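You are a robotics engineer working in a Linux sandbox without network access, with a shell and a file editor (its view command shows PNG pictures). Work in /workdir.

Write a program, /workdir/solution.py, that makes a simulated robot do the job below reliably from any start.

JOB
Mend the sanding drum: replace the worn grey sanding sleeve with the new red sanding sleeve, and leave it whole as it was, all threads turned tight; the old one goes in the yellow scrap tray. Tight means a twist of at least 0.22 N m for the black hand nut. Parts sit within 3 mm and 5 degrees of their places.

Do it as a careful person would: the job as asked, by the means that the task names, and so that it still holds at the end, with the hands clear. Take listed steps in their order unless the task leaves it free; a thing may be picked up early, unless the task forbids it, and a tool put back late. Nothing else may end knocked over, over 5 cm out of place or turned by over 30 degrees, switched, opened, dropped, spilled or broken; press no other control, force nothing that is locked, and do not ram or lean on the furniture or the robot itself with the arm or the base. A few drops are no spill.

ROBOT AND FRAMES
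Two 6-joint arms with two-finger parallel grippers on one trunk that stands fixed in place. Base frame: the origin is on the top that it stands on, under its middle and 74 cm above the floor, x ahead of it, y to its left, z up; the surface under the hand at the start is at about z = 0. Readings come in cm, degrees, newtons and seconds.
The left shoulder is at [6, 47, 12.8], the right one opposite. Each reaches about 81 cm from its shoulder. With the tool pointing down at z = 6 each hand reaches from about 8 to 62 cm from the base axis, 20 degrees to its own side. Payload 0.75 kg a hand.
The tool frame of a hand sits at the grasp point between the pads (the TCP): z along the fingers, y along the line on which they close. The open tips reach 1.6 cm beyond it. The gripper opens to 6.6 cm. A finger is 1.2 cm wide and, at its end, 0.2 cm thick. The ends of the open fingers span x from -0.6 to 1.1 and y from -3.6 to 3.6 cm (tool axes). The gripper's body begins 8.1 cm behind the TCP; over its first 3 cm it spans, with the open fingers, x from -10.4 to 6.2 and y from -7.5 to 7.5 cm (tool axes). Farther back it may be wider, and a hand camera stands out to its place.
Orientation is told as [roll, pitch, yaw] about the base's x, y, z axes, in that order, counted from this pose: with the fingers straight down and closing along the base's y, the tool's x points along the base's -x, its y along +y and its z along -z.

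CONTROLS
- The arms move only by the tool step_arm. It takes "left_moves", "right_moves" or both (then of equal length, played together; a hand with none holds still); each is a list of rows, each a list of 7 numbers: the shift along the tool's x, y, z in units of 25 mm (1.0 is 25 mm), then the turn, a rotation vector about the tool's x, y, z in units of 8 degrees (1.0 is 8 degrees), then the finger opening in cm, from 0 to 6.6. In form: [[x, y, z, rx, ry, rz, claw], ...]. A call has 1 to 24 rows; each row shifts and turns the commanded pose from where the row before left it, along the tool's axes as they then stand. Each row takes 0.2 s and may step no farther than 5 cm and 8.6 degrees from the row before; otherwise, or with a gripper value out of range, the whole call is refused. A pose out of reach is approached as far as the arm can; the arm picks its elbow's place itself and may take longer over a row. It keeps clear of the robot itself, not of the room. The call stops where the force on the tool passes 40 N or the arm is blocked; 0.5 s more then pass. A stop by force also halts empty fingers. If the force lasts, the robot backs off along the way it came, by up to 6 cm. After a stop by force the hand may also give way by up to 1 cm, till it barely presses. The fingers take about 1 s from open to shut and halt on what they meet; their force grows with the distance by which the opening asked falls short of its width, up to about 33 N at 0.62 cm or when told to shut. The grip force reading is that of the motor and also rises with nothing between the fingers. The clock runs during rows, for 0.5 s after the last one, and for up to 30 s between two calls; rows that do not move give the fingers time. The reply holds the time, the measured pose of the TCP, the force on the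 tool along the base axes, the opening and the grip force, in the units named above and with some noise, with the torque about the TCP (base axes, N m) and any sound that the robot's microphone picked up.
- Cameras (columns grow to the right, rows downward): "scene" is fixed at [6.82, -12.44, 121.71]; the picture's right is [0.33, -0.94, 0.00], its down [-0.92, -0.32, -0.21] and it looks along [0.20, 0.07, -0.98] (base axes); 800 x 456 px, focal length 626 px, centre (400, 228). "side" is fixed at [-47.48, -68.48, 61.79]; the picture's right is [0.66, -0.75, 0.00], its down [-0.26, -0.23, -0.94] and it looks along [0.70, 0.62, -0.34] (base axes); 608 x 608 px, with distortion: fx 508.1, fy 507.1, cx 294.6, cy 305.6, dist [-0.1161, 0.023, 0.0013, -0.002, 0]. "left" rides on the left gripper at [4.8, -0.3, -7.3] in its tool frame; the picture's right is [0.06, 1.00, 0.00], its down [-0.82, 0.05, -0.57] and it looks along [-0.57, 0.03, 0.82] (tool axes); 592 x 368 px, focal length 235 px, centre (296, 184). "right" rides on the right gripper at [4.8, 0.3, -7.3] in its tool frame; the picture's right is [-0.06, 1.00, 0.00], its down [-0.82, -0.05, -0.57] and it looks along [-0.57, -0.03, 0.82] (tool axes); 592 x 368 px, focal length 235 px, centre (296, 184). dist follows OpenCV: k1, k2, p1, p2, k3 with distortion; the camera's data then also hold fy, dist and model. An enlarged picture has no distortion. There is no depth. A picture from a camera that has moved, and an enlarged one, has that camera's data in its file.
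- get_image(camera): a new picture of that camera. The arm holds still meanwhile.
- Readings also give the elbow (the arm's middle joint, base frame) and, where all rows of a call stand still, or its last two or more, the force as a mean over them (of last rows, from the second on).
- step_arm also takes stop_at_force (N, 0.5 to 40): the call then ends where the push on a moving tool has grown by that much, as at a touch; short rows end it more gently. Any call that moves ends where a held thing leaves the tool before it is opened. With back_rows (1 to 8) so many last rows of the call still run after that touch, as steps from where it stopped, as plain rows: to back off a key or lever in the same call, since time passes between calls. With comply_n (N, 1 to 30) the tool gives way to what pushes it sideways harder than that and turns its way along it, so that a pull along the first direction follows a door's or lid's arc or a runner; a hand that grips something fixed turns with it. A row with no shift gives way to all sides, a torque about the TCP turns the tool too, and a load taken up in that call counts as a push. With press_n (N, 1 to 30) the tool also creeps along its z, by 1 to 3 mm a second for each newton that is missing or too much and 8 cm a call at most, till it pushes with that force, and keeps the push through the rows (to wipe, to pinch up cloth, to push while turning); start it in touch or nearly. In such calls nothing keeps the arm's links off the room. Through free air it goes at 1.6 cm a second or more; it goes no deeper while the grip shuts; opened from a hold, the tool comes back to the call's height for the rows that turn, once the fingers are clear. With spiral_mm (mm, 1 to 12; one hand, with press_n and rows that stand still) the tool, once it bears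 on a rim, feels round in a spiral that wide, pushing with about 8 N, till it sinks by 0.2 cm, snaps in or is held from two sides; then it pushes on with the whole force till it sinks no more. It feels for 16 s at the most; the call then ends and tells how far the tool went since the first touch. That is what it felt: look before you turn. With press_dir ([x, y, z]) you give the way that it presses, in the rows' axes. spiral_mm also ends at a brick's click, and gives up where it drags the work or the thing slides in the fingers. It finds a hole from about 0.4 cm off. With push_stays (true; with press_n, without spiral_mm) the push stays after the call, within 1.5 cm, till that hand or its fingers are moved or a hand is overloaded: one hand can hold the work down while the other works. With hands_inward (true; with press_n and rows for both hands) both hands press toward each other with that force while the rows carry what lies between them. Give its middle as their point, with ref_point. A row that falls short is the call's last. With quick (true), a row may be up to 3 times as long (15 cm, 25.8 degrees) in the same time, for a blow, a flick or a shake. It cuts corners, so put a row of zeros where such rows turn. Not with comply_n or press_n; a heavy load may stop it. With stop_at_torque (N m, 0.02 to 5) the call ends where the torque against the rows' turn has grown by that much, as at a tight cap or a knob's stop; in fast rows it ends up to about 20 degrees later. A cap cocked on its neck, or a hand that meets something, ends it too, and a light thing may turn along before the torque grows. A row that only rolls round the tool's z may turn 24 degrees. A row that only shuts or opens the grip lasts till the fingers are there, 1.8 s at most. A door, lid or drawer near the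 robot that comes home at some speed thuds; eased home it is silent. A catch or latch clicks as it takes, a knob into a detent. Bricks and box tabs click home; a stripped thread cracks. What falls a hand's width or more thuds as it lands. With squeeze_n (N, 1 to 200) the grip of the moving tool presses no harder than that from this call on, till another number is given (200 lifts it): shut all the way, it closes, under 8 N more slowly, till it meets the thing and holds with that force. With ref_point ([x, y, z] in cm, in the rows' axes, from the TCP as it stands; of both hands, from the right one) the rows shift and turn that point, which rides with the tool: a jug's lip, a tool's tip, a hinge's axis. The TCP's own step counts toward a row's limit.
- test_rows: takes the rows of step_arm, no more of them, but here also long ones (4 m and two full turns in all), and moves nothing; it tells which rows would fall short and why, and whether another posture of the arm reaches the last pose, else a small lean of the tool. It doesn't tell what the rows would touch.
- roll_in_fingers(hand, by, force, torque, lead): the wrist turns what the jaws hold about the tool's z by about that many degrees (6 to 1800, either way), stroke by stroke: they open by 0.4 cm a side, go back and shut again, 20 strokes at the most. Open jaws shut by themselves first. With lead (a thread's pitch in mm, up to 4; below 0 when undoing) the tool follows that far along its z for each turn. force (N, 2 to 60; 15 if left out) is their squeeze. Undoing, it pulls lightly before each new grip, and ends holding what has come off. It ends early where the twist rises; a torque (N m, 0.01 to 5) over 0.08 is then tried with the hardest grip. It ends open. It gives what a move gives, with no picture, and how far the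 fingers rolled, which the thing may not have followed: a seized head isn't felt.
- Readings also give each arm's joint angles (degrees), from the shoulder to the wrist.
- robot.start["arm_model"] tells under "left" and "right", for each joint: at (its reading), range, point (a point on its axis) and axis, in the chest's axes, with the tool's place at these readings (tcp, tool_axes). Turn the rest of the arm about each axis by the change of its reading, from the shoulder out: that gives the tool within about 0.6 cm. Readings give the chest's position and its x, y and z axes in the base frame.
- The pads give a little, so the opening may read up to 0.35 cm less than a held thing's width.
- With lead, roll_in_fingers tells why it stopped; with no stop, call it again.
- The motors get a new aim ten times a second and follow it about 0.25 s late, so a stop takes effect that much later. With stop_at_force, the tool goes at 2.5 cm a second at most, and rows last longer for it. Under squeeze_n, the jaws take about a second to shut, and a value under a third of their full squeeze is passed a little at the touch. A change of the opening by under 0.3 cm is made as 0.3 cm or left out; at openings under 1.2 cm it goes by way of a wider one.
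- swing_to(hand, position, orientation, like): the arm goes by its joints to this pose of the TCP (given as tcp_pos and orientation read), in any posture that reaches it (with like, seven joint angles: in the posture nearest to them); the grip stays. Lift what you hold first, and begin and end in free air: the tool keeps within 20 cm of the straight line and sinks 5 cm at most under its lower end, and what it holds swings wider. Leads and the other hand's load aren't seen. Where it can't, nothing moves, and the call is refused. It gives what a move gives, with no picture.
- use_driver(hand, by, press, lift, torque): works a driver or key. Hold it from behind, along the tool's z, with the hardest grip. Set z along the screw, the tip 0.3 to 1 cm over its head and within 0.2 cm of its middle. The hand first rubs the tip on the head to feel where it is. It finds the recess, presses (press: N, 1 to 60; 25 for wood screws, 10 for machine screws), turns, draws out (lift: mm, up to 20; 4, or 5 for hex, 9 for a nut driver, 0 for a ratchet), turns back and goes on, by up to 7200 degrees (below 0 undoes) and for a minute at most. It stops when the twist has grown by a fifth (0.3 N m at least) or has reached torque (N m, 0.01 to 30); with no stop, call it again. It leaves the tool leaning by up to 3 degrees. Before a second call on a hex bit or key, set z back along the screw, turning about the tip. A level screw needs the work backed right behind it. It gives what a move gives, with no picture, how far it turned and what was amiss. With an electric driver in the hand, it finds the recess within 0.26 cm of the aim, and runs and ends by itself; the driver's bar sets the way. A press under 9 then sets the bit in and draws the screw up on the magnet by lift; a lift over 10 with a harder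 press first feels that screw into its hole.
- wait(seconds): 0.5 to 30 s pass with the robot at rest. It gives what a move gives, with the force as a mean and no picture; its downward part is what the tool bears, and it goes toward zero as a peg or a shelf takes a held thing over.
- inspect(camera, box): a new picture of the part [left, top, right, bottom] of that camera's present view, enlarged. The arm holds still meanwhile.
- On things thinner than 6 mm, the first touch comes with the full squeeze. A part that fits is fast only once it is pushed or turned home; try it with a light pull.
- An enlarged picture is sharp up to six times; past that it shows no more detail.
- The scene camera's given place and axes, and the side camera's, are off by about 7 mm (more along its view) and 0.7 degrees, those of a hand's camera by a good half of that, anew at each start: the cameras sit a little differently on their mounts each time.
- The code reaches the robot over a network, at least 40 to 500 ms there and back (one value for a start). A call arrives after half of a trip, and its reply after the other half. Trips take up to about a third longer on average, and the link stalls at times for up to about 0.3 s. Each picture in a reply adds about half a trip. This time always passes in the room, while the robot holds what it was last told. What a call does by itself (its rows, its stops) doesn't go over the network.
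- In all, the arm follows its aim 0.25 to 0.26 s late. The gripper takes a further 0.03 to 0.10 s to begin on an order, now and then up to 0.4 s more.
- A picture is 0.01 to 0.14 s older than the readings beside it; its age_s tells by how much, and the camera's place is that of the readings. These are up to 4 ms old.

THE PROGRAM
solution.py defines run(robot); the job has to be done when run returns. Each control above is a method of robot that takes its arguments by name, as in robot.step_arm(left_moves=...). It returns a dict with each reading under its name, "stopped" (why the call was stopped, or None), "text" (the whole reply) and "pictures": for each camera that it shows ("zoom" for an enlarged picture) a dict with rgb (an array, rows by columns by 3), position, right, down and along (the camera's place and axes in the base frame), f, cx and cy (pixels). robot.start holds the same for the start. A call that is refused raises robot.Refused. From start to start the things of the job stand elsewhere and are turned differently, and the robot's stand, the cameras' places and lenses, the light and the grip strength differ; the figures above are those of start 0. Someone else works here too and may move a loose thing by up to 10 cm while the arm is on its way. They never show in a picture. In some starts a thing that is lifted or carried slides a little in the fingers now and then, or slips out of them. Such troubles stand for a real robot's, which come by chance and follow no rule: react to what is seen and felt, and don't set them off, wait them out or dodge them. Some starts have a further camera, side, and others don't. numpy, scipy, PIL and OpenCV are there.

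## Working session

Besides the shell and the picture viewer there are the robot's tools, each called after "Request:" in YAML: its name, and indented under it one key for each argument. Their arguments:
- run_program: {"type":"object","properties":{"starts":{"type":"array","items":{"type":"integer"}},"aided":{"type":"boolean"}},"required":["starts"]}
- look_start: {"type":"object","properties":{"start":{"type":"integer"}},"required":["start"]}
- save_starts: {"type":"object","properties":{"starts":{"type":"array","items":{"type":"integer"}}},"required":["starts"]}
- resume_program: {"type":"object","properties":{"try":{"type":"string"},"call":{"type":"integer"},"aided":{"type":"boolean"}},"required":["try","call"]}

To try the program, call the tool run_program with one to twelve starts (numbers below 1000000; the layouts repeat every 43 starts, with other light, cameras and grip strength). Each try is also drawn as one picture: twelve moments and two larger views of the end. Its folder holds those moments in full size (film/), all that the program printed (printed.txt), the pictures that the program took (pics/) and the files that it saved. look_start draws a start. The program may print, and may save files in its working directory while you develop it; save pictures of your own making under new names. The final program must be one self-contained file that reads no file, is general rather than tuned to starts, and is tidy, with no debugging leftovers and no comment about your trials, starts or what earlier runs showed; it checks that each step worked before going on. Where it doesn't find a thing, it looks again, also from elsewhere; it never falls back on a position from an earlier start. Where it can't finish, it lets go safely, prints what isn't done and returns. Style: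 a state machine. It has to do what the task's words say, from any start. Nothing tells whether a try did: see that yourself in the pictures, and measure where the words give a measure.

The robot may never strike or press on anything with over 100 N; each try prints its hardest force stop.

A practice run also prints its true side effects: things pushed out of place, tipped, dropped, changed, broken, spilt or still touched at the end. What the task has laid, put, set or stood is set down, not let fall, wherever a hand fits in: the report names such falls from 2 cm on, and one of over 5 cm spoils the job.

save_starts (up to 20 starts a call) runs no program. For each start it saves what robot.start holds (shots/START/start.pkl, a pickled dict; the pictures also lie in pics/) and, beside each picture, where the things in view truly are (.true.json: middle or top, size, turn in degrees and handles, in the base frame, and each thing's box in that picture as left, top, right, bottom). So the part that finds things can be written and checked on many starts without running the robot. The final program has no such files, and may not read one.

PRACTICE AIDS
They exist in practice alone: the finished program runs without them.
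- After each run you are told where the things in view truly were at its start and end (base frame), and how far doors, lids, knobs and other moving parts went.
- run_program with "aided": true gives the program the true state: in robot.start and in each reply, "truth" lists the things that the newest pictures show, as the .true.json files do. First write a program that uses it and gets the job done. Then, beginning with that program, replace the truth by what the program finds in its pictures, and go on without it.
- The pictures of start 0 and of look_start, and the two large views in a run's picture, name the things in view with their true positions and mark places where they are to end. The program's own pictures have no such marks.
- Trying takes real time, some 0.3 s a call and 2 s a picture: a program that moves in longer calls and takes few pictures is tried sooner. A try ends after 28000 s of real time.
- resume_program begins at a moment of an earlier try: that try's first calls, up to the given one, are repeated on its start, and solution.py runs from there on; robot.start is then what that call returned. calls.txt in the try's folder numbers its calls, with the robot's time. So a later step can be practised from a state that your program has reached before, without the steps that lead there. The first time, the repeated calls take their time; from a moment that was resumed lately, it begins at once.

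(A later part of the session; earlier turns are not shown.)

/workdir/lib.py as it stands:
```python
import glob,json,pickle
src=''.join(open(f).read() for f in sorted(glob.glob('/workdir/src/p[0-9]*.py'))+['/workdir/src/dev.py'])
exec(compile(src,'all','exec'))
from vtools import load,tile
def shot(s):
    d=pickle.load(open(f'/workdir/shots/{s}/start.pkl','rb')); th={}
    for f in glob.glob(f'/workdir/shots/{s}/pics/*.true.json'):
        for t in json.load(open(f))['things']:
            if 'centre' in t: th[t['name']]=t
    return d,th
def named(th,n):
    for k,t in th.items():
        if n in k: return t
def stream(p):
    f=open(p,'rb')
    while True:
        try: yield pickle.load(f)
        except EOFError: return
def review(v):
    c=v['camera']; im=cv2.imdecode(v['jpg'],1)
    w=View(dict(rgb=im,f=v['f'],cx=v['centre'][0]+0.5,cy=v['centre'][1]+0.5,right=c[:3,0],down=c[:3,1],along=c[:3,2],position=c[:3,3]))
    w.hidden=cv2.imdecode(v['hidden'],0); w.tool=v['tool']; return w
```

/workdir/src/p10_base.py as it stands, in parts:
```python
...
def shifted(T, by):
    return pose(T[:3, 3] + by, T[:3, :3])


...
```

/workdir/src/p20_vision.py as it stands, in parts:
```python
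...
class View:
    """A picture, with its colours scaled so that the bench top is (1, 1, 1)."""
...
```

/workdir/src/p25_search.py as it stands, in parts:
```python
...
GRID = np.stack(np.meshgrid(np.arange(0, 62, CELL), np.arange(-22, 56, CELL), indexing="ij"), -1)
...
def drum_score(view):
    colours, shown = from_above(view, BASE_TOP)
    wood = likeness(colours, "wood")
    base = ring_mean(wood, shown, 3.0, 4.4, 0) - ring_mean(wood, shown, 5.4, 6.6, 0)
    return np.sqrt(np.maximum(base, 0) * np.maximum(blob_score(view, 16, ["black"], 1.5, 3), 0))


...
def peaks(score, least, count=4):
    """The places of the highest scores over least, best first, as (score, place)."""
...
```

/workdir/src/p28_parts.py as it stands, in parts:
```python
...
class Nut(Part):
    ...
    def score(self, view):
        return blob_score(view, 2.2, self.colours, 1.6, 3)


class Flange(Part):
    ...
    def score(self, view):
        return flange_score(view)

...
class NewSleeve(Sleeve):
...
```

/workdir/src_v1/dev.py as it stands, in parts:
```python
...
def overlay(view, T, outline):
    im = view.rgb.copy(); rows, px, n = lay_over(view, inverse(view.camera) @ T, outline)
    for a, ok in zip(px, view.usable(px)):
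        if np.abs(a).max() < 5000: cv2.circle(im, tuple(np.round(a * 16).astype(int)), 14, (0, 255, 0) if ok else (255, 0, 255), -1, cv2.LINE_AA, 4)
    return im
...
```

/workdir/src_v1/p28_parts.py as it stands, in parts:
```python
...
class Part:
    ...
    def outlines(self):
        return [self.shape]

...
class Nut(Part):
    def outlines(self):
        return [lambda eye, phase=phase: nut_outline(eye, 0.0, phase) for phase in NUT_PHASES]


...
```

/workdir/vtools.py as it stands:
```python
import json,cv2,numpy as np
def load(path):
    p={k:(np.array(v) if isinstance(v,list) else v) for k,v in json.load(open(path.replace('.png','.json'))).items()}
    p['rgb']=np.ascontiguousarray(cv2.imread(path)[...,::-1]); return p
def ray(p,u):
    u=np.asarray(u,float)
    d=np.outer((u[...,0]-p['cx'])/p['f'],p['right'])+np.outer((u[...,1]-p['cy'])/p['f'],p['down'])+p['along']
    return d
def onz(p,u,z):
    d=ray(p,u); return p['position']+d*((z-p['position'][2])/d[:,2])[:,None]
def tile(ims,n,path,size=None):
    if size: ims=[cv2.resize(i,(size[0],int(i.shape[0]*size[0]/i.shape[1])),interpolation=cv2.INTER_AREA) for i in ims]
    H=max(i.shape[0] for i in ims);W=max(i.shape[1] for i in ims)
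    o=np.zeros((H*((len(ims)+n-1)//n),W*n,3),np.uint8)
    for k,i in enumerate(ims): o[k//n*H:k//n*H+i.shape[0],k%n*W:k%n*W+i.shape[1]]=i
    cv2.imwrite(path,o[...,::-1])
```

Request:
run_program:
  starts: [129,130,131,132,133,134,135,136,137,138,139,140]
  aided: true

```text
start 129: the program ran to its end; ended at 730 s after 464 calls; force stops 0; side effects: none; picture: runs/028_start129/film.png
truly, at the start (base frame, cm): new red sanding sleeve middle [17.5, 0.0, 3.8], turned -136.0 degrees; aluminium drum flange middle [30.8, 14.7, 12.7], turned -90.0 degrees; black hand nut middle [30.8, 14.7, 15.0], turned -90.0 degrees; worn grey sanding sleeve middle [30.8, 14.7, 8.4], turned -90.0 degrees; yellow scrap tray top [15.1, 21.4, 0.4], turned -85.0 degrees; leaflet middle [54.2, -44.8, 13.3], turned -90.0 degrees; leaflet middle [48.6, 29.0, 13.3], turned -93.0 degrees; cork backing block middle [21.8, -21.8, 1.5], turned -90.0 degrees; turned cherry bowl middle [34.8, -16.3, 2.8], turned -90.0 degrees; yellow scrap tray middle [15.1, 21.4, 1.8], turned -85.0 degrees
truly, at the end (base frame, cm): new red sanding sleeve middle [30.8, 14.7, 8.3], turned -113.0 degrees; aluminium drum flange middle [30.8, 14.7, 12.7], turned 179.0 degrees; black hand nut middle [30.8, 14.7, 14.9], turned 138.0 degrees; worn grey sanding sleeve middle [15.0, 21.6, 4.2], turned -109.0 degrees; yellow scrap tray top [15.1, 21.4, 0.4], turned -85.0 degrees; yellow scrap tray middle [15.1, 21.4, 1.8], turned -85.0 degrees; leaflet middle [54.2, -44.8, 13.3], turned -90.0 degrees; leaflet middle [48.6, 29.0, 13.3], turned -93.0 degrees; cork backing block middle [21.8, -21.8, 1.5], turned -90.0 degrees; turned cherry bowl middle [34.8, -16.3, 2.8], turned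 -90.0 degrees
The drum has its new sleeve, the nut is tight and the old sleeve is in the tray.

start 130: the program ran to its end; ended at 804 s after 423 calls; force stops 0; side effects: none; picture: runs/028_start130/film.png
truly, at the start (base frame, cm): new red sanding sleeve middle [35.7, 0.3, 3.8], turned 174.0 degrees; aluminium drum flange middle [35.8, 14.7, 12.7], turned -90.0 degrees; black hand nut middle [35.8, 14.7, 15.0], turned -90.0 degrees; worn grey sanding sleeve middle [35.8, 14.7, 8.4], turned -90.0 degrees; yellow scrap tray top [21.9, 24.4, 0.4], turned -83.0 degrees; yellow scrap tray middle [21.9, 24.4, 1.8], turned -83.0 degrees; leaflet middle [59.2, -44.8, 13.3], turned -90.0 degrees; leaflet middle [57.2, 18.1, 13.3], turned -90.0 degrees; cork backing block middle [26.8, -21.8, 1.5], turned -90.0 degrees; turned cherry bowl middle [39.8, -16.3, 2.8], turned -90.0 degrees
truly, at the end (base frame, cm): new red sanding sleeve middle [35.9, 14.6, 8.3], turned -177.0 degrees; aluminium drum flange middle [35.7, 14.7, 12.7], turned -83.0 degrees; black hand nut middle [35.8, 14.7, 14.9], turned 155.0 degrees; worn grey sanding sleeve middle [21.9, 24.4, 4.2], turned -98.0 degrees; yellow scrap tray top [21.9, 24.4, 0.4], turned -83.0 degrees; yellow scrap tray middle [21.9, 24.4, 1.8], turned -83.0 degrees; leaflet middle [59.2, -44.8, 13.3], turned -90.0 degrees; cork backing block middle [26.8, -21.8, 1.5], turned -90.0 degrees; leaflet middle [57.2, 18.1, 13.3], turned -90.0 degrees; turned cherry bowl middle [39.8, -16.3, 2.8], turned -90.0 degrees
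The drum has its new sleeve, the nut is tight and the old sleeve is in the tray.

start 131: the program ran to its end; ended at 756 s after 453 calls; force stops 0; side effects: none; picture: runs/028_start131/film.png
truly, at the start (base frame, cm): new red sanding sleeve middle [27.8, -4.9, 3.8], turned 175.0 degrees; aluminium drum flange middle [30.8, 14.7, 12.7], turned -90.0 degrees; black hand nut middle [30.8, 14.7, 15.0], turned -90.0 degrees; worn grey sanding sleeve middle [30.8, 14.7, 8.4], turned -90.0 degrees; yellow scrap tray top [17.3, 22.3, 0.4], turned -88.0 degrees; yellow scrap tray middle [17.3, 22.3, 1.8], turned -88.0 degrees; leaflet middle [50.5, 25.3, 13.3], turned -93.0 degrees; leaflet middle [54.2, -44.8, 13.3], turned -90.0 degrees; cork backing block middle [21.8, -21.8, 1.5], turned -90.0 degrees; turned cherry bowl middle [34.8, -16.3, 2.8], turned -90.0 degrees
truly, at the end (base frame, cm): new red sanding sleeve middle [30.8, 14.8, 8.3], turned -170.0 degrees; aluminium drum flange middle [30.8, 14.7, 12.7], turned -53.0 degrees; black hand nut middle [30.8, 14.7, 14.9], turned 152.0 degrees; worn grey sanding sleeve middle [17.4, 22.5, 4.2], turned -103.0 degrees; yellow scrap tray top [17.3, 22.3, 0.4], turned -88.0 degrees; yellow scrap tray middle [17.3, 22.3, 1.8], turned -88.0 degrees; leaflet middle [54.2, -44.8, 13.3], turned -90.0 degrees; leaflet middle [50.5, 25.3, 13.3], turned -93.0 degrees; cork backing block middle [21.8, -21.8, 1.5], turned -90.0 degrees; turned cherry bowl middle [34.8, -16.3, 2.8], turned -90.0 degrees
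park_flange: the arm stopped: stopped in row 3 (left hand): the held thing left the tool; the commanded pose is now the measured one
The drum has its new sleeve, the nut is tight and the old sleeve is in the tray.

start 132: the program ran to its end; ended at 722 s after 438 calls; force stops 0; side effects: none; picture: runs/028_start132/film.png
truly, at the start (base frame, cm): new red sanding sleeve middle [18.3, 8.5, 3.8], turned -8.0 degrees; aluminium drum flange middle [30.8, 14.7, 12.7], turned -90.0 degrees; black hand nut middle [30.8, 14.7, 15.0], turned -90.0 degrees; worn grey sanding sleeve middle [30.8, 14.7, 8.4], turned -90.0 degrees; yellow scrap tray top [20.1, 28.6, 0.4], turned -58.0 degrees; yellow scrap tray middle [20.1, 28.6, 1.8], turned -58.0 degrees; leaflet middle [54.2, -44.8, 13.3], turned -90.0 degrees; leaflet middle [50.7, 30.5, 13.3], turned -89.0 degrees; cork backing block middle [21.8, -21.8, 1.5], turned -90.0 degrees; turned cherry bowl middle [34.8, -16.3, 2.8], turned -90.0 degrees
truly, at the end (base frame, cm): new red sanding sleeve middle [30.8, 14.7, 8.4], turned 13.0 degrees; aluminium drum flange middle [30.8, 14.7, 12.7], turned 96.0 degrees; black hand nut middle [30.8, 14.7, 14.9], turned 160.0 degrees; worn grey sanding sleeve middle [20.8, 28.0, 4.2], turned -90.0 degrees; yellow scrap tray top [20.2, 28.6, 0.4], turned -58.0 degrees; yellow scrap tray middle [20.2, 28.6, 1.8], turned -58.0 degrees; leaflet middle [54.2, -44.8, 13.3], turned -90.0 degrees; leaflet middle [50.7, 30.5, 13.3], turned -89.0 degrees; cork backing block middle [21.8, -21.8, 1.5], turned -90.0 degrees; turned cherry bowl middle [34.8, -16.3, 2.8], turned -90.0 degrees
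The drum has its new sleeve, the nut is tight and the old sleeve is in the tray.

start 133: the program ran to its end; ended at 718 s after 431 calls; force stops 0; side effects: none; picture: runs/028_start133/film.png
truly, at the start (base frame, cm): new red sanding sleeve middle [20.7, 17.6, 3.8], turned -23.0 degrees; aluminium drum flange middle [30.8, 14.7, 12.7], turned -90.0 degrees; black hand nut middle [30.8, 14.7, 15.0], turned -90.0 degrees; worn grey sanding sleeve middle [30.8, 14.7, 8.4], turned -90.0 degrees; yellow scrap tray top [23.1, 32.4, 0.4], turned -90.0 degrees; yellow scrap tray middle [23.1, 32.4, 1.8], turned -90.0 degrees; leaflet middle [51.7, 30.4, 13.3], turned -92.0 degrees; leaflet middle [54.2, -44.8, 13.3], turned -90.0 degrees; cork backing block middle [21.8, -21.8, 1.5], turned -90.0 degrees; turned cherry bowl middle [34.8, -16.3, 2.8], turned -90.0 degrees
truly, at the end (base frame, cm): new red sanding sleeve middle [30.7, 14.8, 8.3], turned 81.0 degrees; aluminium drum flange middle [30.9, 14.7, 12.7], turned -89.0 degrees; black hand nut middle [30.8, 14.7, 14.9], turned 147.0 degrees; worn grey sanding sleeve middle [24.5, 31.3, 4.2], turned -78.0 degrees; yellow scrap tray top [23.1, 32.4, 0.4], turned -90.0 degrees; yellow scrap tray middle [23.1, 32.4, 1.8], turned -90.0 degrees; leaflet middle [51.7, 30.4, 13.3], turned -92.0 degrees; leaflet middle [54.2, -44.8, 13.3], turned -90.0 degrees; cork backing block middle [21.8, -21.8, 1.5], turned -90.0 degrees; turned cherry bowl middle [34.8, -16.3, 2.8], turned -90.0 degrees
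fit_nut: the nut isn't as it was
The drum has its new sleeve, the nut is tight and the old sleeve is in the tray.

start 134: the program ran to its end; ended at 805 s after 420 calls; force stops 0; side effects: none; picture: runs/028_start134/film.png
truly, at the start (base frame, cm): new red sanding sleeve middle [41.5, 6.6, 3.8], turned 170.0 degrees; aluminium drum flange middle [35.8, 19.7, 12.7], turned -90.0 degrees; black hand nut middle [35.8, 19.7, 15.0], turned -90.0 degrees; worn grey sanding sleeve middle [35.8, 19.7, 8.4], turned -90.0 degrees; yellow scrap tray top [21.2, 33.6, 0.4], turned -101.0 degrees; leaflet middle [57.4, 33.2, 13.3], turned -85.0 degrees; yellow scrap tray middle [21.2, 33.6, 1.8], turned -101.0 degrees; leaflet middle [59.2, -39.8, 13.3], turned -90.0 degrees; cork backing block middle [26.8, -16.8, 1.5], turned -90.0 degrees
truly, at the end (base frame, cm): new red sanding sleeve middle [35.8, 19.6, 8.4], turned 177.0 degrees; aluminium drum flange middle [35.8, 19.7, 12.7], turned -79.0 degrees; black hand nut middle [35.8, 19.7, 14.9], turned 154.0 degrees; worn grey sanding sleeve middle [22.8, 32.1, 4.2], turned -87.0 degrees; yellow scrap tray top [21.2, 33.6, 0.4], turned -101.0 degrees; yellow scrap tray middle [21.2, 33.6, 1.8], turned -101.0 degrees; leaflet middle [59.2, -39.8, 13.3], turned -90.0 degrees; leaflet middle [57.4, 33.2, 13.3], turned -85.0 degrees; cork backing block middle [26.8, -16.8, 1.5], turned -90.0 degrees
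The drum has its new sleeve, the nut is tight and the old sleeve is in the tray.

start 135: the program ran to its end; ended at 717 s after 444 calls; force stops 0; side effects: none; picture: runs/028_start135/film.png
truly, at the start (base frame, cm): new red sanding sleeve middle [38.1, -1.7, 3.8], turned 43.0 degrees; aluminium drum flange middle [30.8, 14.7, 12.7], turned -90.0 degrees; black hand nut middle [30.8, 14.7, 15.0], turned -90.0 degrees; worn grey sanding sleeve middle [30.8, 14.7, 8.4], turned -90.0 degrees; yellow scrap tray top [18.7, 30.8, 0.4], turned -67.0 degrees; leaflet middle [51.3, 33.9, 13.3], turned -82.0 degrees; leaflet middle [54.2, -44.8, 13.3], turned -90.0 degrees; yellow scrap tray middle [18.7, 30.8, 1.8], turned -67.0 degrees; cork backing block middle [21.8, -21.8, 1.5], turned -90.0 degrees; turned cherry bowl middle [34.8, -16.3, 2.8], turned -90.0 degrees
truly, at the end (base frame, cm): new red sanding sleeve middle [30.9, 14.8, 8.3], turned 49.0 degrees; aluminium drum flange middle [30.8, 14.8, 12.7], turned -87.0 degrees; black hand nut middle [30.8, 14.7, 14.9], turned 154.0 degrees; worn grey sanding sleeve middle [20.3, 29.3, 4.2], turned -88.0 degrees; yellow scrap tray top [18.8, 30.8, 0.4], turned -67.0 degrees; yellow scrap tray middle [18.8, 30.8, 1.8], turned -67.0 degrees; leaflet middle [54.2, -44.8, 13.3], turned -90.0 degrees; leaflet middle [51.3, 33.9, 13.3], turned -82.0 degrees; cork backing block middle [21.8, -21.8, 1.5], turned -90.0 degrees; turned cherry bowl middle [34.8, -16.3, 2.8], turned -90.0 degrees
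The drum has its new sleeve, the nut is tight and the old sleeve is in the tray.

start 136: the program ran to its end; ended at 759 s after 412 calls; force stops 0; side effects: none; picture: runs/028_start136/film.png
truly, at the start (base frame, cm): new red sanding sleeve middle [23.0, 1.2, 3.8], turned 166.0 degrees; aluminium drum flange middle [30.8, 14.7, 12.7], turned -90.0 degrees; black hand nut middle [30.8, 14.7, 15.0], turned -90.0 degrees; worn grey sanding sleeve middle [30.8, 14.7, 8.4], turned -90.0 degrees; yellow scrap tray top [27.0, 33.9, 0.4], turned -87.0 degrees; yellow scrap tray middle [27.0, 33.9, 1.8], turned -87.0 degrees; leaflet middle [54.2, -44.8, 13.3], turned -90.0 degrees; leaflet middle [51.7, 22.8, 13.3], turned -89.0 degrees; cork backing block middle [21.8, -21.8, 1.5], turned -90.0 degrees; turned cherry bowl middle [34.8, -16.3, 2.8], turned -90.0 degrees
truly, at the end (base frame, cm): new red sanding sleeve middle [30.8, 14.6, 8.3], turned -177.0 degrees; aluminium drum flange middle [30.8, 14.6, 12.7], turned 0.0 degrees; black hand nut middle [30.8, 14.7, 14.9], turned 156.0 degrees; worn grey sanding sleeve middle [26.8, 33.9, 4.2], turned -70.0 degrees; yellow scrap tray top [27.1, 33.9, 0.4], turned -87.0 degrees; yellow scrap tray middle [27.1, 33.9, 1.8], turned -87.0 degrees; leaflet middle [51.7, 22.8, 13.3], turned -89.0 degrees; leaflet middle [54.2, -44.8, 13.3], turned -90.0 degrees; cork backing block middle [21.8, -21.8, 1.5], turned -90.0 degrees; turned cherry bowl middle [34.8, -16.3, 2.8], turned -90.0 degrees
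The drum has its new sleeve, the nut is tight and the old sleeve is in the tray.

start 137: the program ran to its end; ended at 665 s after 419 calls; force stops 0; side effects: none; picture: runs/028_start137/film.png
truly, at the start (base frame, cm): new red sanding sleeve middle [15.6, 8.0, 3.8], turned 25.0 degrees; aluminium drum flange middle [30.8, 14.7, 12.7], turned -90.0 degrees; black hand nut middle [30.8, 14.7, 15.0], turned -90.0 degrees; worn grey sanding sleeve middle [30.8, 14.7, 8.4], turned -90.0 degrees; yellow scrap tray top [29.2, 30.1, 0.4], turned -103.0 degrees; yellow scrap tray middle [29.2, 30.1, 1.8], turned -103.0 degrees; leaflet middle [54.2, -44.8, 13.3], turned -90.0 degrees; leaflet middle [49.0, 17.8, 13.3], turned -88.0 degrees; cork backing block middle [21.8, -21.8, 1.5], turned -90.0 degrees; turned cherry bowl middle [34.8, -16.3, 2.8], turned -90.0 degrees
truly, at the end (base frame, cm): new red sanding sleeve middle [30.9, 14.7, 8.3], turned 50.0 degrees; aluminium drum flange middle [30.8, 14.8, 12.7], turned -90.0 degrees; black hand nut middle [30.8, 14.7, 14.9], turned 153.0 degrees; worn grey sanding sleeve middle [29.0, 30.3, 4.2], turned -74.0 degrees; yellow scrap tray top [29.3, 30.1, 0.4], turned -103.0 degrees; yellow scrap tray middle [29.3, 30.1, 1.8], turned -103.0 degrees; leaflet middle [54.2, -44.8, 13.3], turned -90.0 degrees; leaflet middle [49.0, 17.8, 13.3], turned -88.0 degrees; cork backing block middle [21.8, -21.8, 1.5], turned -90.0 degrees; turned cherry bowl middle [34.8, -16.3, 2.8], turned -90.0 degrees
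The drum has its new sleeve, the nut is tight and the old sleeve is in the tray.

start 138: the program ran to its end; ended at 725 s after 438 calls; force stops 0; side effects: none; picture: runs/028_start138/film.png
truly, at the start (base frame, cm): new red sanding sleeve middle [17.8, 7.1, 3.8], turned -16.0 degrees; aluminium drum flange middle [40.8, 14.7, 12.7], turned -90.0 degrees; black hand nut middle [40.8, 14.7, 15.0], turned -90.0 degrees; worn grey sanding sleeve middle [40.8, 14.7, 8.4], turned -90.0 degrees; yellow scrap tray top [39.2, 32.0, 0.4], turned -92.0 degrees; yellow scrap tray middle [39.2, 32.0, 1.8], turned -92.0 degrees; cork backing block middle [31.8, -21.8, 1.5], turned -90.0 degrees; leaflet middle [59.5, 21.5, 13.3], turned -88.0 degrees; leaflet middle [64.2, -44.8, 13.3], turned -90.0 degrees
truly, at the end (base frame, cm): new red sanding sleeve middle [40.7, 14.8, 8.3], turned 15.0 degrees; aluminium drum flange middle [40.8, 14.8, 12.7], turned -88.0 degrees; black hand nut middle [40.8, 14.7, 14.9], turned 134.0 degrees; worn grey sanding sleeve middle [39.2, 32.0, 4.2], turned -71.0 degrees; yellow scrap tray middle [39.2, 32.0, 1.8], turned -92.0 degrees; leaflet middle [59.5, 21.5, 13.3], turned -88.0 degrees; cork backing block middle [31.8, -21.8, 1.5], turned -90.0 degrees; leaflet middle [64.2, -44.8, 13.3], turned -90.0 degrees
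The drum has its new sleeve, the nut is tight and the old sleeve is in the tray.

start 139: the program ran to its end; ended at 543 s after 349 calls; force stops 0; side effects: none; picture: runs/028_start139/film.png
truly, at the start (base frame, cm): new red sanding sleeve middle [37.0, 1.2, 3.8], turned 77.0 degrees; aluminium drum flange middle [40.8, 14.7, 12.7], turned -90.0 degrees; black hand nut middle [40.8, 14.7, 15.0], turned -90.0 degrees; worn grey sanding sleeve middle [40.8, 14.7, 8.4], turned -90.0 degrees; yellow scrap tray top [29.8, 32.6, 0.4], turned -84.0 degrees; yellow scrap tray middle [29.8, 32.6, 1.8], turned -84.0 degrees; cork backing block middle [31.8, -21.8, 1.5], turned -90.0 degrees; leaflet middle [61.4, 21.4, 13.3], turned -95.0 degrees; leaflet middle [64.2, -44.8, 13.3], turned -90.0 degrees
truly, at the end (base frame, cm): rubber drum core middle [40.8, 14.7, 8.4], turned -89.0 degrees; new red sanding sleeve middle [40.9, 14.7, 8.4], turned 91.0 degrees; aluminium drum flange middle [23.4, 3.4, 0.6], turned -105.0 degrees; black hand nut middle [27.1, 14.9, 1.7], turned 170.0 degrees; worn grey sanding sleeve middle [30.0, 32.6, 4.2], turned -77.0 degrees; yellow scrap tray top [29.8, 32.6, 0.4], turned -84.0 degrees; cork backing block middle [31.8, -21.8, 1.5], turned -90.0 degrees; turned cherry bowl middle [44.8, -16.3, 2.8], turned -90.0 degrees; yellow scrap tray middle [29.8, 32.6, 1.8], turned -84.0 degrees; leaflet middle [64.2, -44.8, 13.3], turned -90.0 degrees; leaflet middle [61.4, 21.4, 13.3], turned -95.0 degrees
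fit_flange: the flange doesn't lie in the fingers as it should
fit_flange: the flange doesn't lie in the fingers as it should
fit_flange: the flange doesn't lie in the fingers as it should
fit_flange: the flange doesn't lie in the fingers as it should
fit_flange: the flange doesn't lie in the fingers as it should
fit_flange: the flange doesn't lie in the fingers as it should
Not done: fit flange, fit nut, screw nut down, tighten nut, inspect work

start 140: the program ran to its end; ended at 796 s after 465 calls; force stops 0; side effects: none; picture: runs/028_start140/film.png
truly, at the start (base frame, cm): new red sanding sleeve middle [18.7, 8.0, 3.8], turned -113.0 degrees; aluminium drum flange middle [30.8, 14.7, 12.7], turned -90.0 degrees; black hand nut middle [30.8, 14.7, 15.0], turned -90.0 degrees; worn grey sanding sleeve middle [30.8, 14.7, 8.4], turned -90.0 degrees; yellow scrap tray top [22.9, 30.9, 0.4], turned -109.0 degrees; leaflet middle [54.2, -44.8, 13.3], turned -90.0 degrees; yellow scrap tray middle [22.9, 30.9, 1.8], turned -109.0 degrees; leaflet middle [48.9, 18.9, 13.3], turned -94.0 degrees; cork backing block middle [21.8, -21.8, 1.5], turned -90.0 degrees; turned cherry bowl middle [34.8, -16.3, 2.8], turned -90.0 degrees
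truly, at the end (base frame, cm): new red sanding sleeve middle [30.8, 14.7, 8.4], turned -96.0 degrees; aluminium drum flange middle [30.8, 14.8, 12.7], turned -163.0 degrees; black hand nut middle [30.8, 14.7, 14.9], turned 157.0 degrees; worn grey sanding sleeve middle [23.0, 30.7, 4.2], turned -82.0 degrees; yellow scrap tray top [23.0, 30.8, 0.4], turned -109.0 degrees; yellow scrap tray middle [23.0, 30.8, 1.8], turned -109.0 degrees; leaflet middle [54.2, -44.8, 13.3], turned -90.0 degrees; leaflet middle [48.9, 18.9, 13.3], turned -94.0 degrees; cork backing block middle [21.8, -21.8, 1.5], turned -90.0 degrees; turned cherry bowl middle [34.8, -16.3, 2.8], turned -90.0 degrees
fit_flange: the flange isn't as it was
The drum has its new sleeve, the nut is tight and the old sleeve is in the tray.
```

```bash
cd /workdir && python3 stats.py 028 | cut -c1-260; grep -h '^# wiggled' runs/028*/trace.txt | cut -c10-16 | tr '\n' ' '; echo; grep -E '^# (held|sight|plan|put).*flange' runs/028_start139/trace.txt | cut -c1-150; cat > t_v.py <<'E'
from lib import *
import sys
d,tag,part=sys.argv[1:4]; ims=[]
P={'flange':Flange,'nut':Nut,'new':NewSleeve,'worn':WornSleeve}[part]()
for v in stream(d+'/views.pkl'):
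    if v['tag'].startswith(tag) and v.get('part')==P.name:
        w=review(v); ims.append(overlay(w,v['T'],P.outlines[0]))
tile(ims[:8],4,'viz/a.png',(460,0))
E
python3 t_v.py runs/028_start139 held flange
```

```text
129 slide flange 0.04 4deg
130 
131 !114 'stopped in row 3 (left hand): the held thing left the tool; the commanded pose is now the measured one']; TROUBLE park_flange the arm stopped: stopped in row 3 (left hand): the held thing left the tool; the commanded; LOST flange [31.21 14.41 14.77]
132 
133 TROUBLE fit_nut the nut isn't as it was
134 slide worn sleeve -0.29 1deg; slide flange -0.07 6deg
135 
136 
137 
138 
139 TROUBLE fit_flange the flange doesn't lie in the fingers as it should; TROUBLE fit_flange the flange doesn't lie in the fingers as it should; TROUBLE fit_flange the flange doesn't lie in the fingers as it should; TROUBLE fit_flange the flange doesn't lie i
140 TROUBLE fit_flange the flange isn't as it was
('held', 'flange') 77 q low [(0.29, '139'), (0.29, '139'), (0.3, '139'), (0.32, '139'), (0.35, '139')] med 0.84 maxerr [1.56 0.68 0.19] 135 tilt 3.0
('held', 'new sleeve') 48 q low [(0.7, '138'), (0.72, '138'), (0.74, '138'), (0.75, '135'), (0.79, '135')] med 0.88 maxerr [1.6  0.67 0.12] 135 tilt 2.0
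('held', 'nut') 68 q low [(0.79, '134'), (0.81, '138'), (0.86, '133'), (0.86, '137'), (0.88, '137')] med 0.98 maxerr [1.59 0.66 0.12] 135 tilt 7.0
('held', 'worn sleeve') 24 q low [(0.78, '135'), (0.83, '140'), (0.84, '140'), (0.85, '132'), (0.86, '137')] med 0.9 maxerr [1.55 0.63 0.12] 135 tilt 1.0
('on', 'flange') 24 q low [(0.71, '138'), (0.73, '131'), (0.75, '135'), (0.76, '135'), (0.76, '140')] med 0.8 maxerr [1.53 0.69 0.17] 135 tilt 0.0
('on', 'new sleeve') 12 q low [(0.84, '129'), (0.85, '131'), (0.85, '140'), (0.89, '130'), (0.89, '137')] med 0.91 maxerr [1.53 0.7  0.17] 135 tilt 0.0
('on', 'nut') 45 q low [(0.85, '134'), (0.93, '138'), (0.94, '139'), (0.95, '136'), (0.95, '137')] med 0.98 maxerr [1.58 0.68 0.09] 135 tilt 0.0
('on', 'worn sleeve') 12 q low [(0.83, '133'), (0.85, '136'), (0.85, '140'), (0.87, '131'), (0.87, '134')] med 0.88 maxerr [1.58 0.68 0.15] 135 tilt 0.0
('sight', 'flange') 15 q low [(0.21, '140'), (0.63, '140'), (0.68, '130'), (0.68, '131'), (0.69, '134')] med 0.84 maxerr [1.43 0.61 0.18] 135 tilt 0.0
('sight', 'new sleeve') 77 q low [(0.01, '129'), (0.01, '129'), (0.01, '129'), (0.01, '140'), (0.01, '140')] med 0.31 maxerr [28.09 33.15  1.53] 129 tilt 91.0
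('sight', 'nut') 14 q low [(0.07, '133'), (0.82, '131'), (0.84, '135'), (0.85, '130'), (0.87, '129')] med 0.87 maxerr [1.47 0.45 0.11] 135 tilt 0.0
 -1.156  -0.442  -1.652  -0.640  -0.229 
# plan flange 0.0 9.8 [42. 25. 72.  3. 84. -0.]
# held 0.85 [-0.1  -0.06 -0.07] [0.15 0.37] flange [41.56 15.22 16.22] 1.0 | true [40.8, 14.7, 16.2] 0 
# plan flange 0.0 5.5 [67. 31. 86.  3. 63. -1.]
# held 0.72 [-0.   -0.01  0.01] [-0.01  0.07] flange [24.17  3.27  8.11] 2.0 | true [23.3, 3.0, 8.0] 3 
# plan flange 0.0 5.5 [67. 31. 86.  3. 63. -0.]
# sight 0.72 flange [24.23  3.49  0.67] 0.0 | true [23.4, 3.2, 0.6] 0 
# held 0.91 [-0.09 -0.06  0.06] [0.09 0.05] flange [24.09  4.05  2.5 ] 3.0 | true [23.3, 3.8, 2.4] 2 
# held 0.84 [-0.01 -0.01  0.02] [0.02 0.44] flange [41.74 15.09 17.26] 2.0 | true [41.0, 14.5, 17.2] 1 
# held 0.81 [ 0.    0.   -0.01] [ 0.   -0.22] flange [41.76 15.34 16.61] 0.0 | true [41.0, 14.8, 16.5] 1 
# held 0.29 [-0.09 -0.   -0.06] [-0.02 -1.71] flange [41.52 15.2  14.28] 2.0 | true [40.9, 14.7, 14.5] 19 
# held 0.30 [-0.11 -0.01  0.09] [ 0.01 -3.05] flange [41.46 15.8  17.05] 1.0 | true [40.8, 15.2, 17.2] 20 
# held 0.37 [-0.21 -0.    0.02] [0.01 0.8 ] flange [41.58 15.56 17.7 ] 2.0 | true [41.0, 14.9, 17.9] 18 
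# held 0.35 [-0.23  0.01 -0.09] [0.01 1.95] flange [41.64 15.32 18.68] 2.0 | true [41.1, 14.7, 19.0] 17 
# held 0.32 [-0.16  0.    0.12] [-0.02 -1.67] flange [41.54 15.13 19.15] 2.0 | true [40.9, 14.5, 19.2] 17 
# held 0.29 [-0.05  0.   -0.42] [-0.01 -1.31] flange [41.64 15.11 17.61] 1.0 | true [41.0, 14.6, 18.2] 17 
# plan flange 0.0 5.3 [67. 31. 87.  3. 63. -1.]
```

View /workdir/viz/a.png

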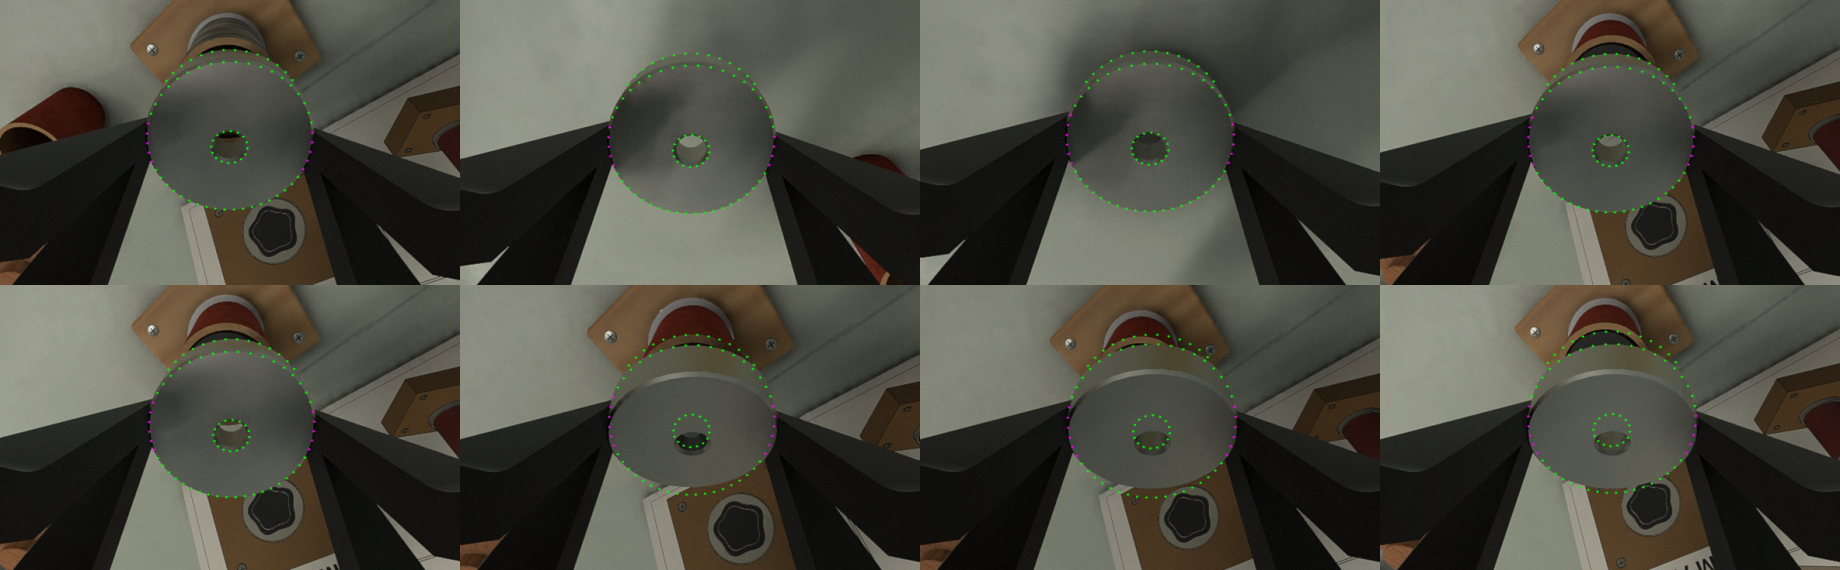

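```bash
cd /workdir && for s in 129 140; do echo == $s; grep -E '^# sight.*new sleeve' runs/028_start$s/trace.txt | sed 's/# sight //; s/new sleeve//' | cut -c1-75 | awk 'NR<=4 || $1>0.42'; grep -c '^# sight.*new sleeve' runs/028_start$s/trace.txt; done; python3 - <<'E'
from lib import *
for s in (129,140):
    v=View(load(f'runs/028_start{s}/pics/000_scene.png'))
    print(s,[(round(float(a),2),b[:2].round(1).tolist()) for a,b in peaks(NewSleeve().score(v),0.15)])
    ims=[v.rgb]
    for w in stream(f'runs/028_start{s}/views.pkl'):
        if w['tag'].startswith('sight') and w['part']=='new sleeve': break
        if w['tag']=='wide': last=w
    w0=review(last); ims.append(w0.rgb); print([(round(float(a),2),b[:2].round(1).tolist()) for a,b in peaks(NewSleeve().score(w0),0.1)])
    globals().setdefault('all_',[]).extend(ims)
tile(all_,2,'viz/a.png',(760,0))
E
```

```text
== 129
0.01  [40.84 30.86  2.38] 89.0 | true [17.5, 0.0, 3.8] 0 
0.02  [31.33 17.52  2.47] 88.0 | true [17.5, 0.0, 3.8] 0 
0.02  [46.22 16.01  2.13] 92.0 | true [17.5, 0.0, 3.8] 0 
0.02  [41.87 18.68  2.34] 88.0 | true [17.5, 0.0, 3.8] 0 
0.75  [45.59 33.15  2.27] 91.0 | true [17.5, 0.0, 3.8] 0 
0.77  [16.86 -0.47  3.77] 0.0 | true [17.5, 0.0, 3.8] 0 
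0.85  [16.84 -0.39  3.74] 0.0 | true [17.5, 0.0, 3.8] 0 
0.99  [16.87 -0.38  3.66] 0.0 | true [17.5, 0.0, 3.8] 0 
20
== 140
0.31  [18.68  7.63  3.77] 0.0 | true [18.7, 8.0, 3.8] 0 
0.15  [43.66 19.49  2.35] 89.0 | true [18.7, 8.0, 3.8] 0 
0.02  [46.85  4.57  2.07] 94.0 | true [18.7, 8.0, 3.8] 0 
0.03  [32.3  17.44  2.59] 85.0 | true [18.7, 8.0, 3.8] 0 
1.00  [18.58  7.3   3.77] 0.0 | true [18.7, 8.0, 3.8] 0 
0.84  [18.52  7.34  3.75] 0.0 | true [18.7, 8.0, 3.8] 0 
0.92  [18.5   7.47  3.74] 0.0 | true [18.7, 8.0, 3.8] 0 
0.96  [18.55  7.46  3.64] 0.0 | true [18.7, 8.0, 3.8] 0 
27
129 [(0.57, [42.4, 32.4]), (0.39, [55.8, 26.6]), (0.39, [53.4, 46.8]), (0.36, [44.2, 20.6])]
[(0.48, [33.4, -9.0]), (0.45, [42.0, 30.8]), (0.34, [31.2, 18.2]), (0.26, [61.8, 13.6])]
140 [(0.52, [41.4, 21.4]), (0.38, [56.4, 15.0]), (0.38, [53.4, 35.2]), (0.37, [17.2, 7.0])]
[(0.99, [19.0, 8.4]), (0.47, [42.6, 20.2]), (0.45, [60.0, 41.2]), (0.38, [45.2, 5.6])]
```

View /workdir/viz/a.png

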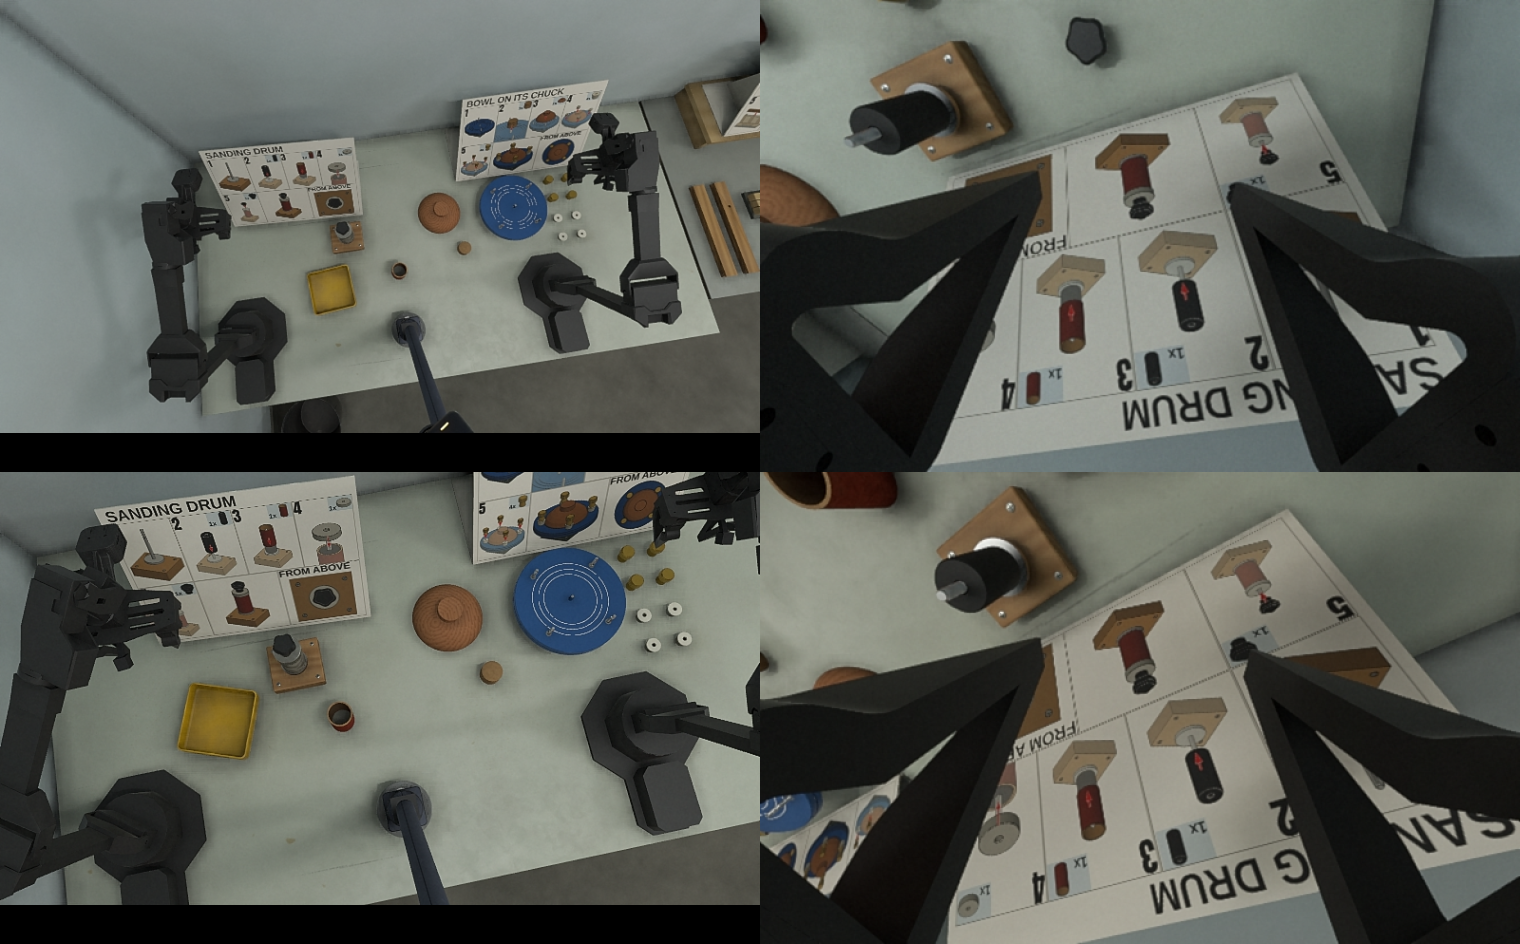

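```bash
cd /workdir && python3 - <<'E'
from lib import *
r=[]
for f in sorted(glob.glob('shots/*/start.pkl')):
    s=int(f.split('/')[1]); d,th=shot(s); v=View(d['pictures']['scene'])
    drum=np.r_[named(th,'nut')['centre'][:2],0]; red=np.r_[named(th,'red')['centre'][:2],0]
    seen=peaks(drum_score(v),0.3)[0][1]; v.camera=shifted(v.camera,drum-seen)
    p=peaks(NewSleeve().score(v)*(GRID[...,0]<drum[0]+10),0.1)
    k=[i for i,(a,b) in enumerate(p) if np.linalg.norm(b-red)<3]
    r.append((s,round(red[0]-drum[0],1),k[:1],round(float(p[k[0]][0]),2) if k else None,round(float(p[0][0]),2),p[0][1][:2].round().tolist()))
print('max dx',sorted(a[1] for a in r)[-4:]); print([a for a in r if a[2]!=[0]]); print(sorted(a[3] for a in r if a[3])[:8])
for s in (129,140):
    v=View(load(f'runs/028_start{s}/pics/000_scene.png'))
    print(s,[(round(float(a),2),b[:2].round(1).tolist()) for a,b in peaks(NewSleeve().score(v)*(GRID[...,0]<40),0.1)])
E
```

```text
max dx [np.float64(7.5), np.float64(7.8), np.float64(7.9), np.float64(7.9)]
[(0, np.float64(-13.3), [], None, 0.41, [41.0, 32.0]), (10, np.float64(-3.8), [2], 0.27, 0.36, [48.0, -14.0]), (20, np.float64(-13.8), [], None, 0.32, [33.0, -12.0]), (27, np.float64(-21.8), [2], 0.31, 0.47, [50.0, 25.0]), (32, np.float64(-6.4), [], None, 0.33, [37.0, -12.0]), (38, np.float64(4.2), [1], 0.35, 0.39, [38.0, -13.0]), (6, np.float64(7.3), [3], 0.27, 0.36, [38.0, -14.0])]
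[0.27, 0.27, 0.31, 0.35, 0.35, 0.35, 0.35, 0.35]
129 [(0.34, [36.4, -12.6]), (0.31, [32.4, -12.2]), (0.29, [38.6, -16.0]), (0.27, [29.6, -15.2])]
140 [(0.39, [39.8, 20.6]), (0.37, [17.2, 7.0]), (0.33, [35.0, -13.2]), (0.3, [31.0, -12.6])]
```

```bash
cd /workdir && python3 - <<'E'
from lib import *
r=[]
for f in sorted(glob.glob('shots/*/start.pkl')):
    s=int(f.split('/')[1]); d,th=shot(s); v=View(d['pictures']['scene']); h=View(d['pictures']['left'])
    drum=np.r_[named(th,'nut')['centre'][:2],0]; red=np.r_[named(th,'red')['centre'][:2],0]
    seen=peaks(drum_score(v),0.3)[0][1]; v.camera=shifted(v.camera,drum-seen)
    p=peaks(np.maximum(NewSleeve().score(v),NewSleeve().score(h))*(GRID[...,0]<drum[0]+10),0.1)
    k=[i for i,(a,b) in enumerate(p) if np.linalg.norm(b-red)<5]
    r.append((s,red[:2].tolist(),k[:1],round(float(p[k[0]][0]),2) if k else None,round(float(p[0][0]),2),p[0][1][:2].round().tolist()))
print([a for a in r if a[2]!=[0]]); print(sorted(a[3] for a in r if a[3])[:8])
E
```

```text
[(0, [17.5, 0.0], [], None, 0.41, [41.0, 32.0]), (15, [21.7, 0.9], [3], 0.35, 0.42, [51.0, 19.0]), (2, [27.8, -4.9], [1], 0.35, 0.44, [31.0, 21.0]), (20, [17.0, -3.4], [], None, 0.4, [32.0, 18.0]), (27, [19.0, 9.6], [], None, 0.47, [50.0, 25.0]), (29, [33.5, 1.0], [1], 0.74, 1.12, [34.0, 6.0]), (38, [35.0, 2.0], [2], 0.35, 0.45, [32.0, 17.0]), (39, [33.6, 6.6], [1], 0.65, 1.34, [31.0, 2.0]), (4, [20.7, 17.6], [1], 0.35, 0.39, [31.0, 16.0]), (9, [17.8, 7.1], [1], 0.4, 0.42, [43.0, -11.0])]
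[0.35, 0.35, 0.35, 0.35, 0.4, 0.44, 0.44, 0.54]
```

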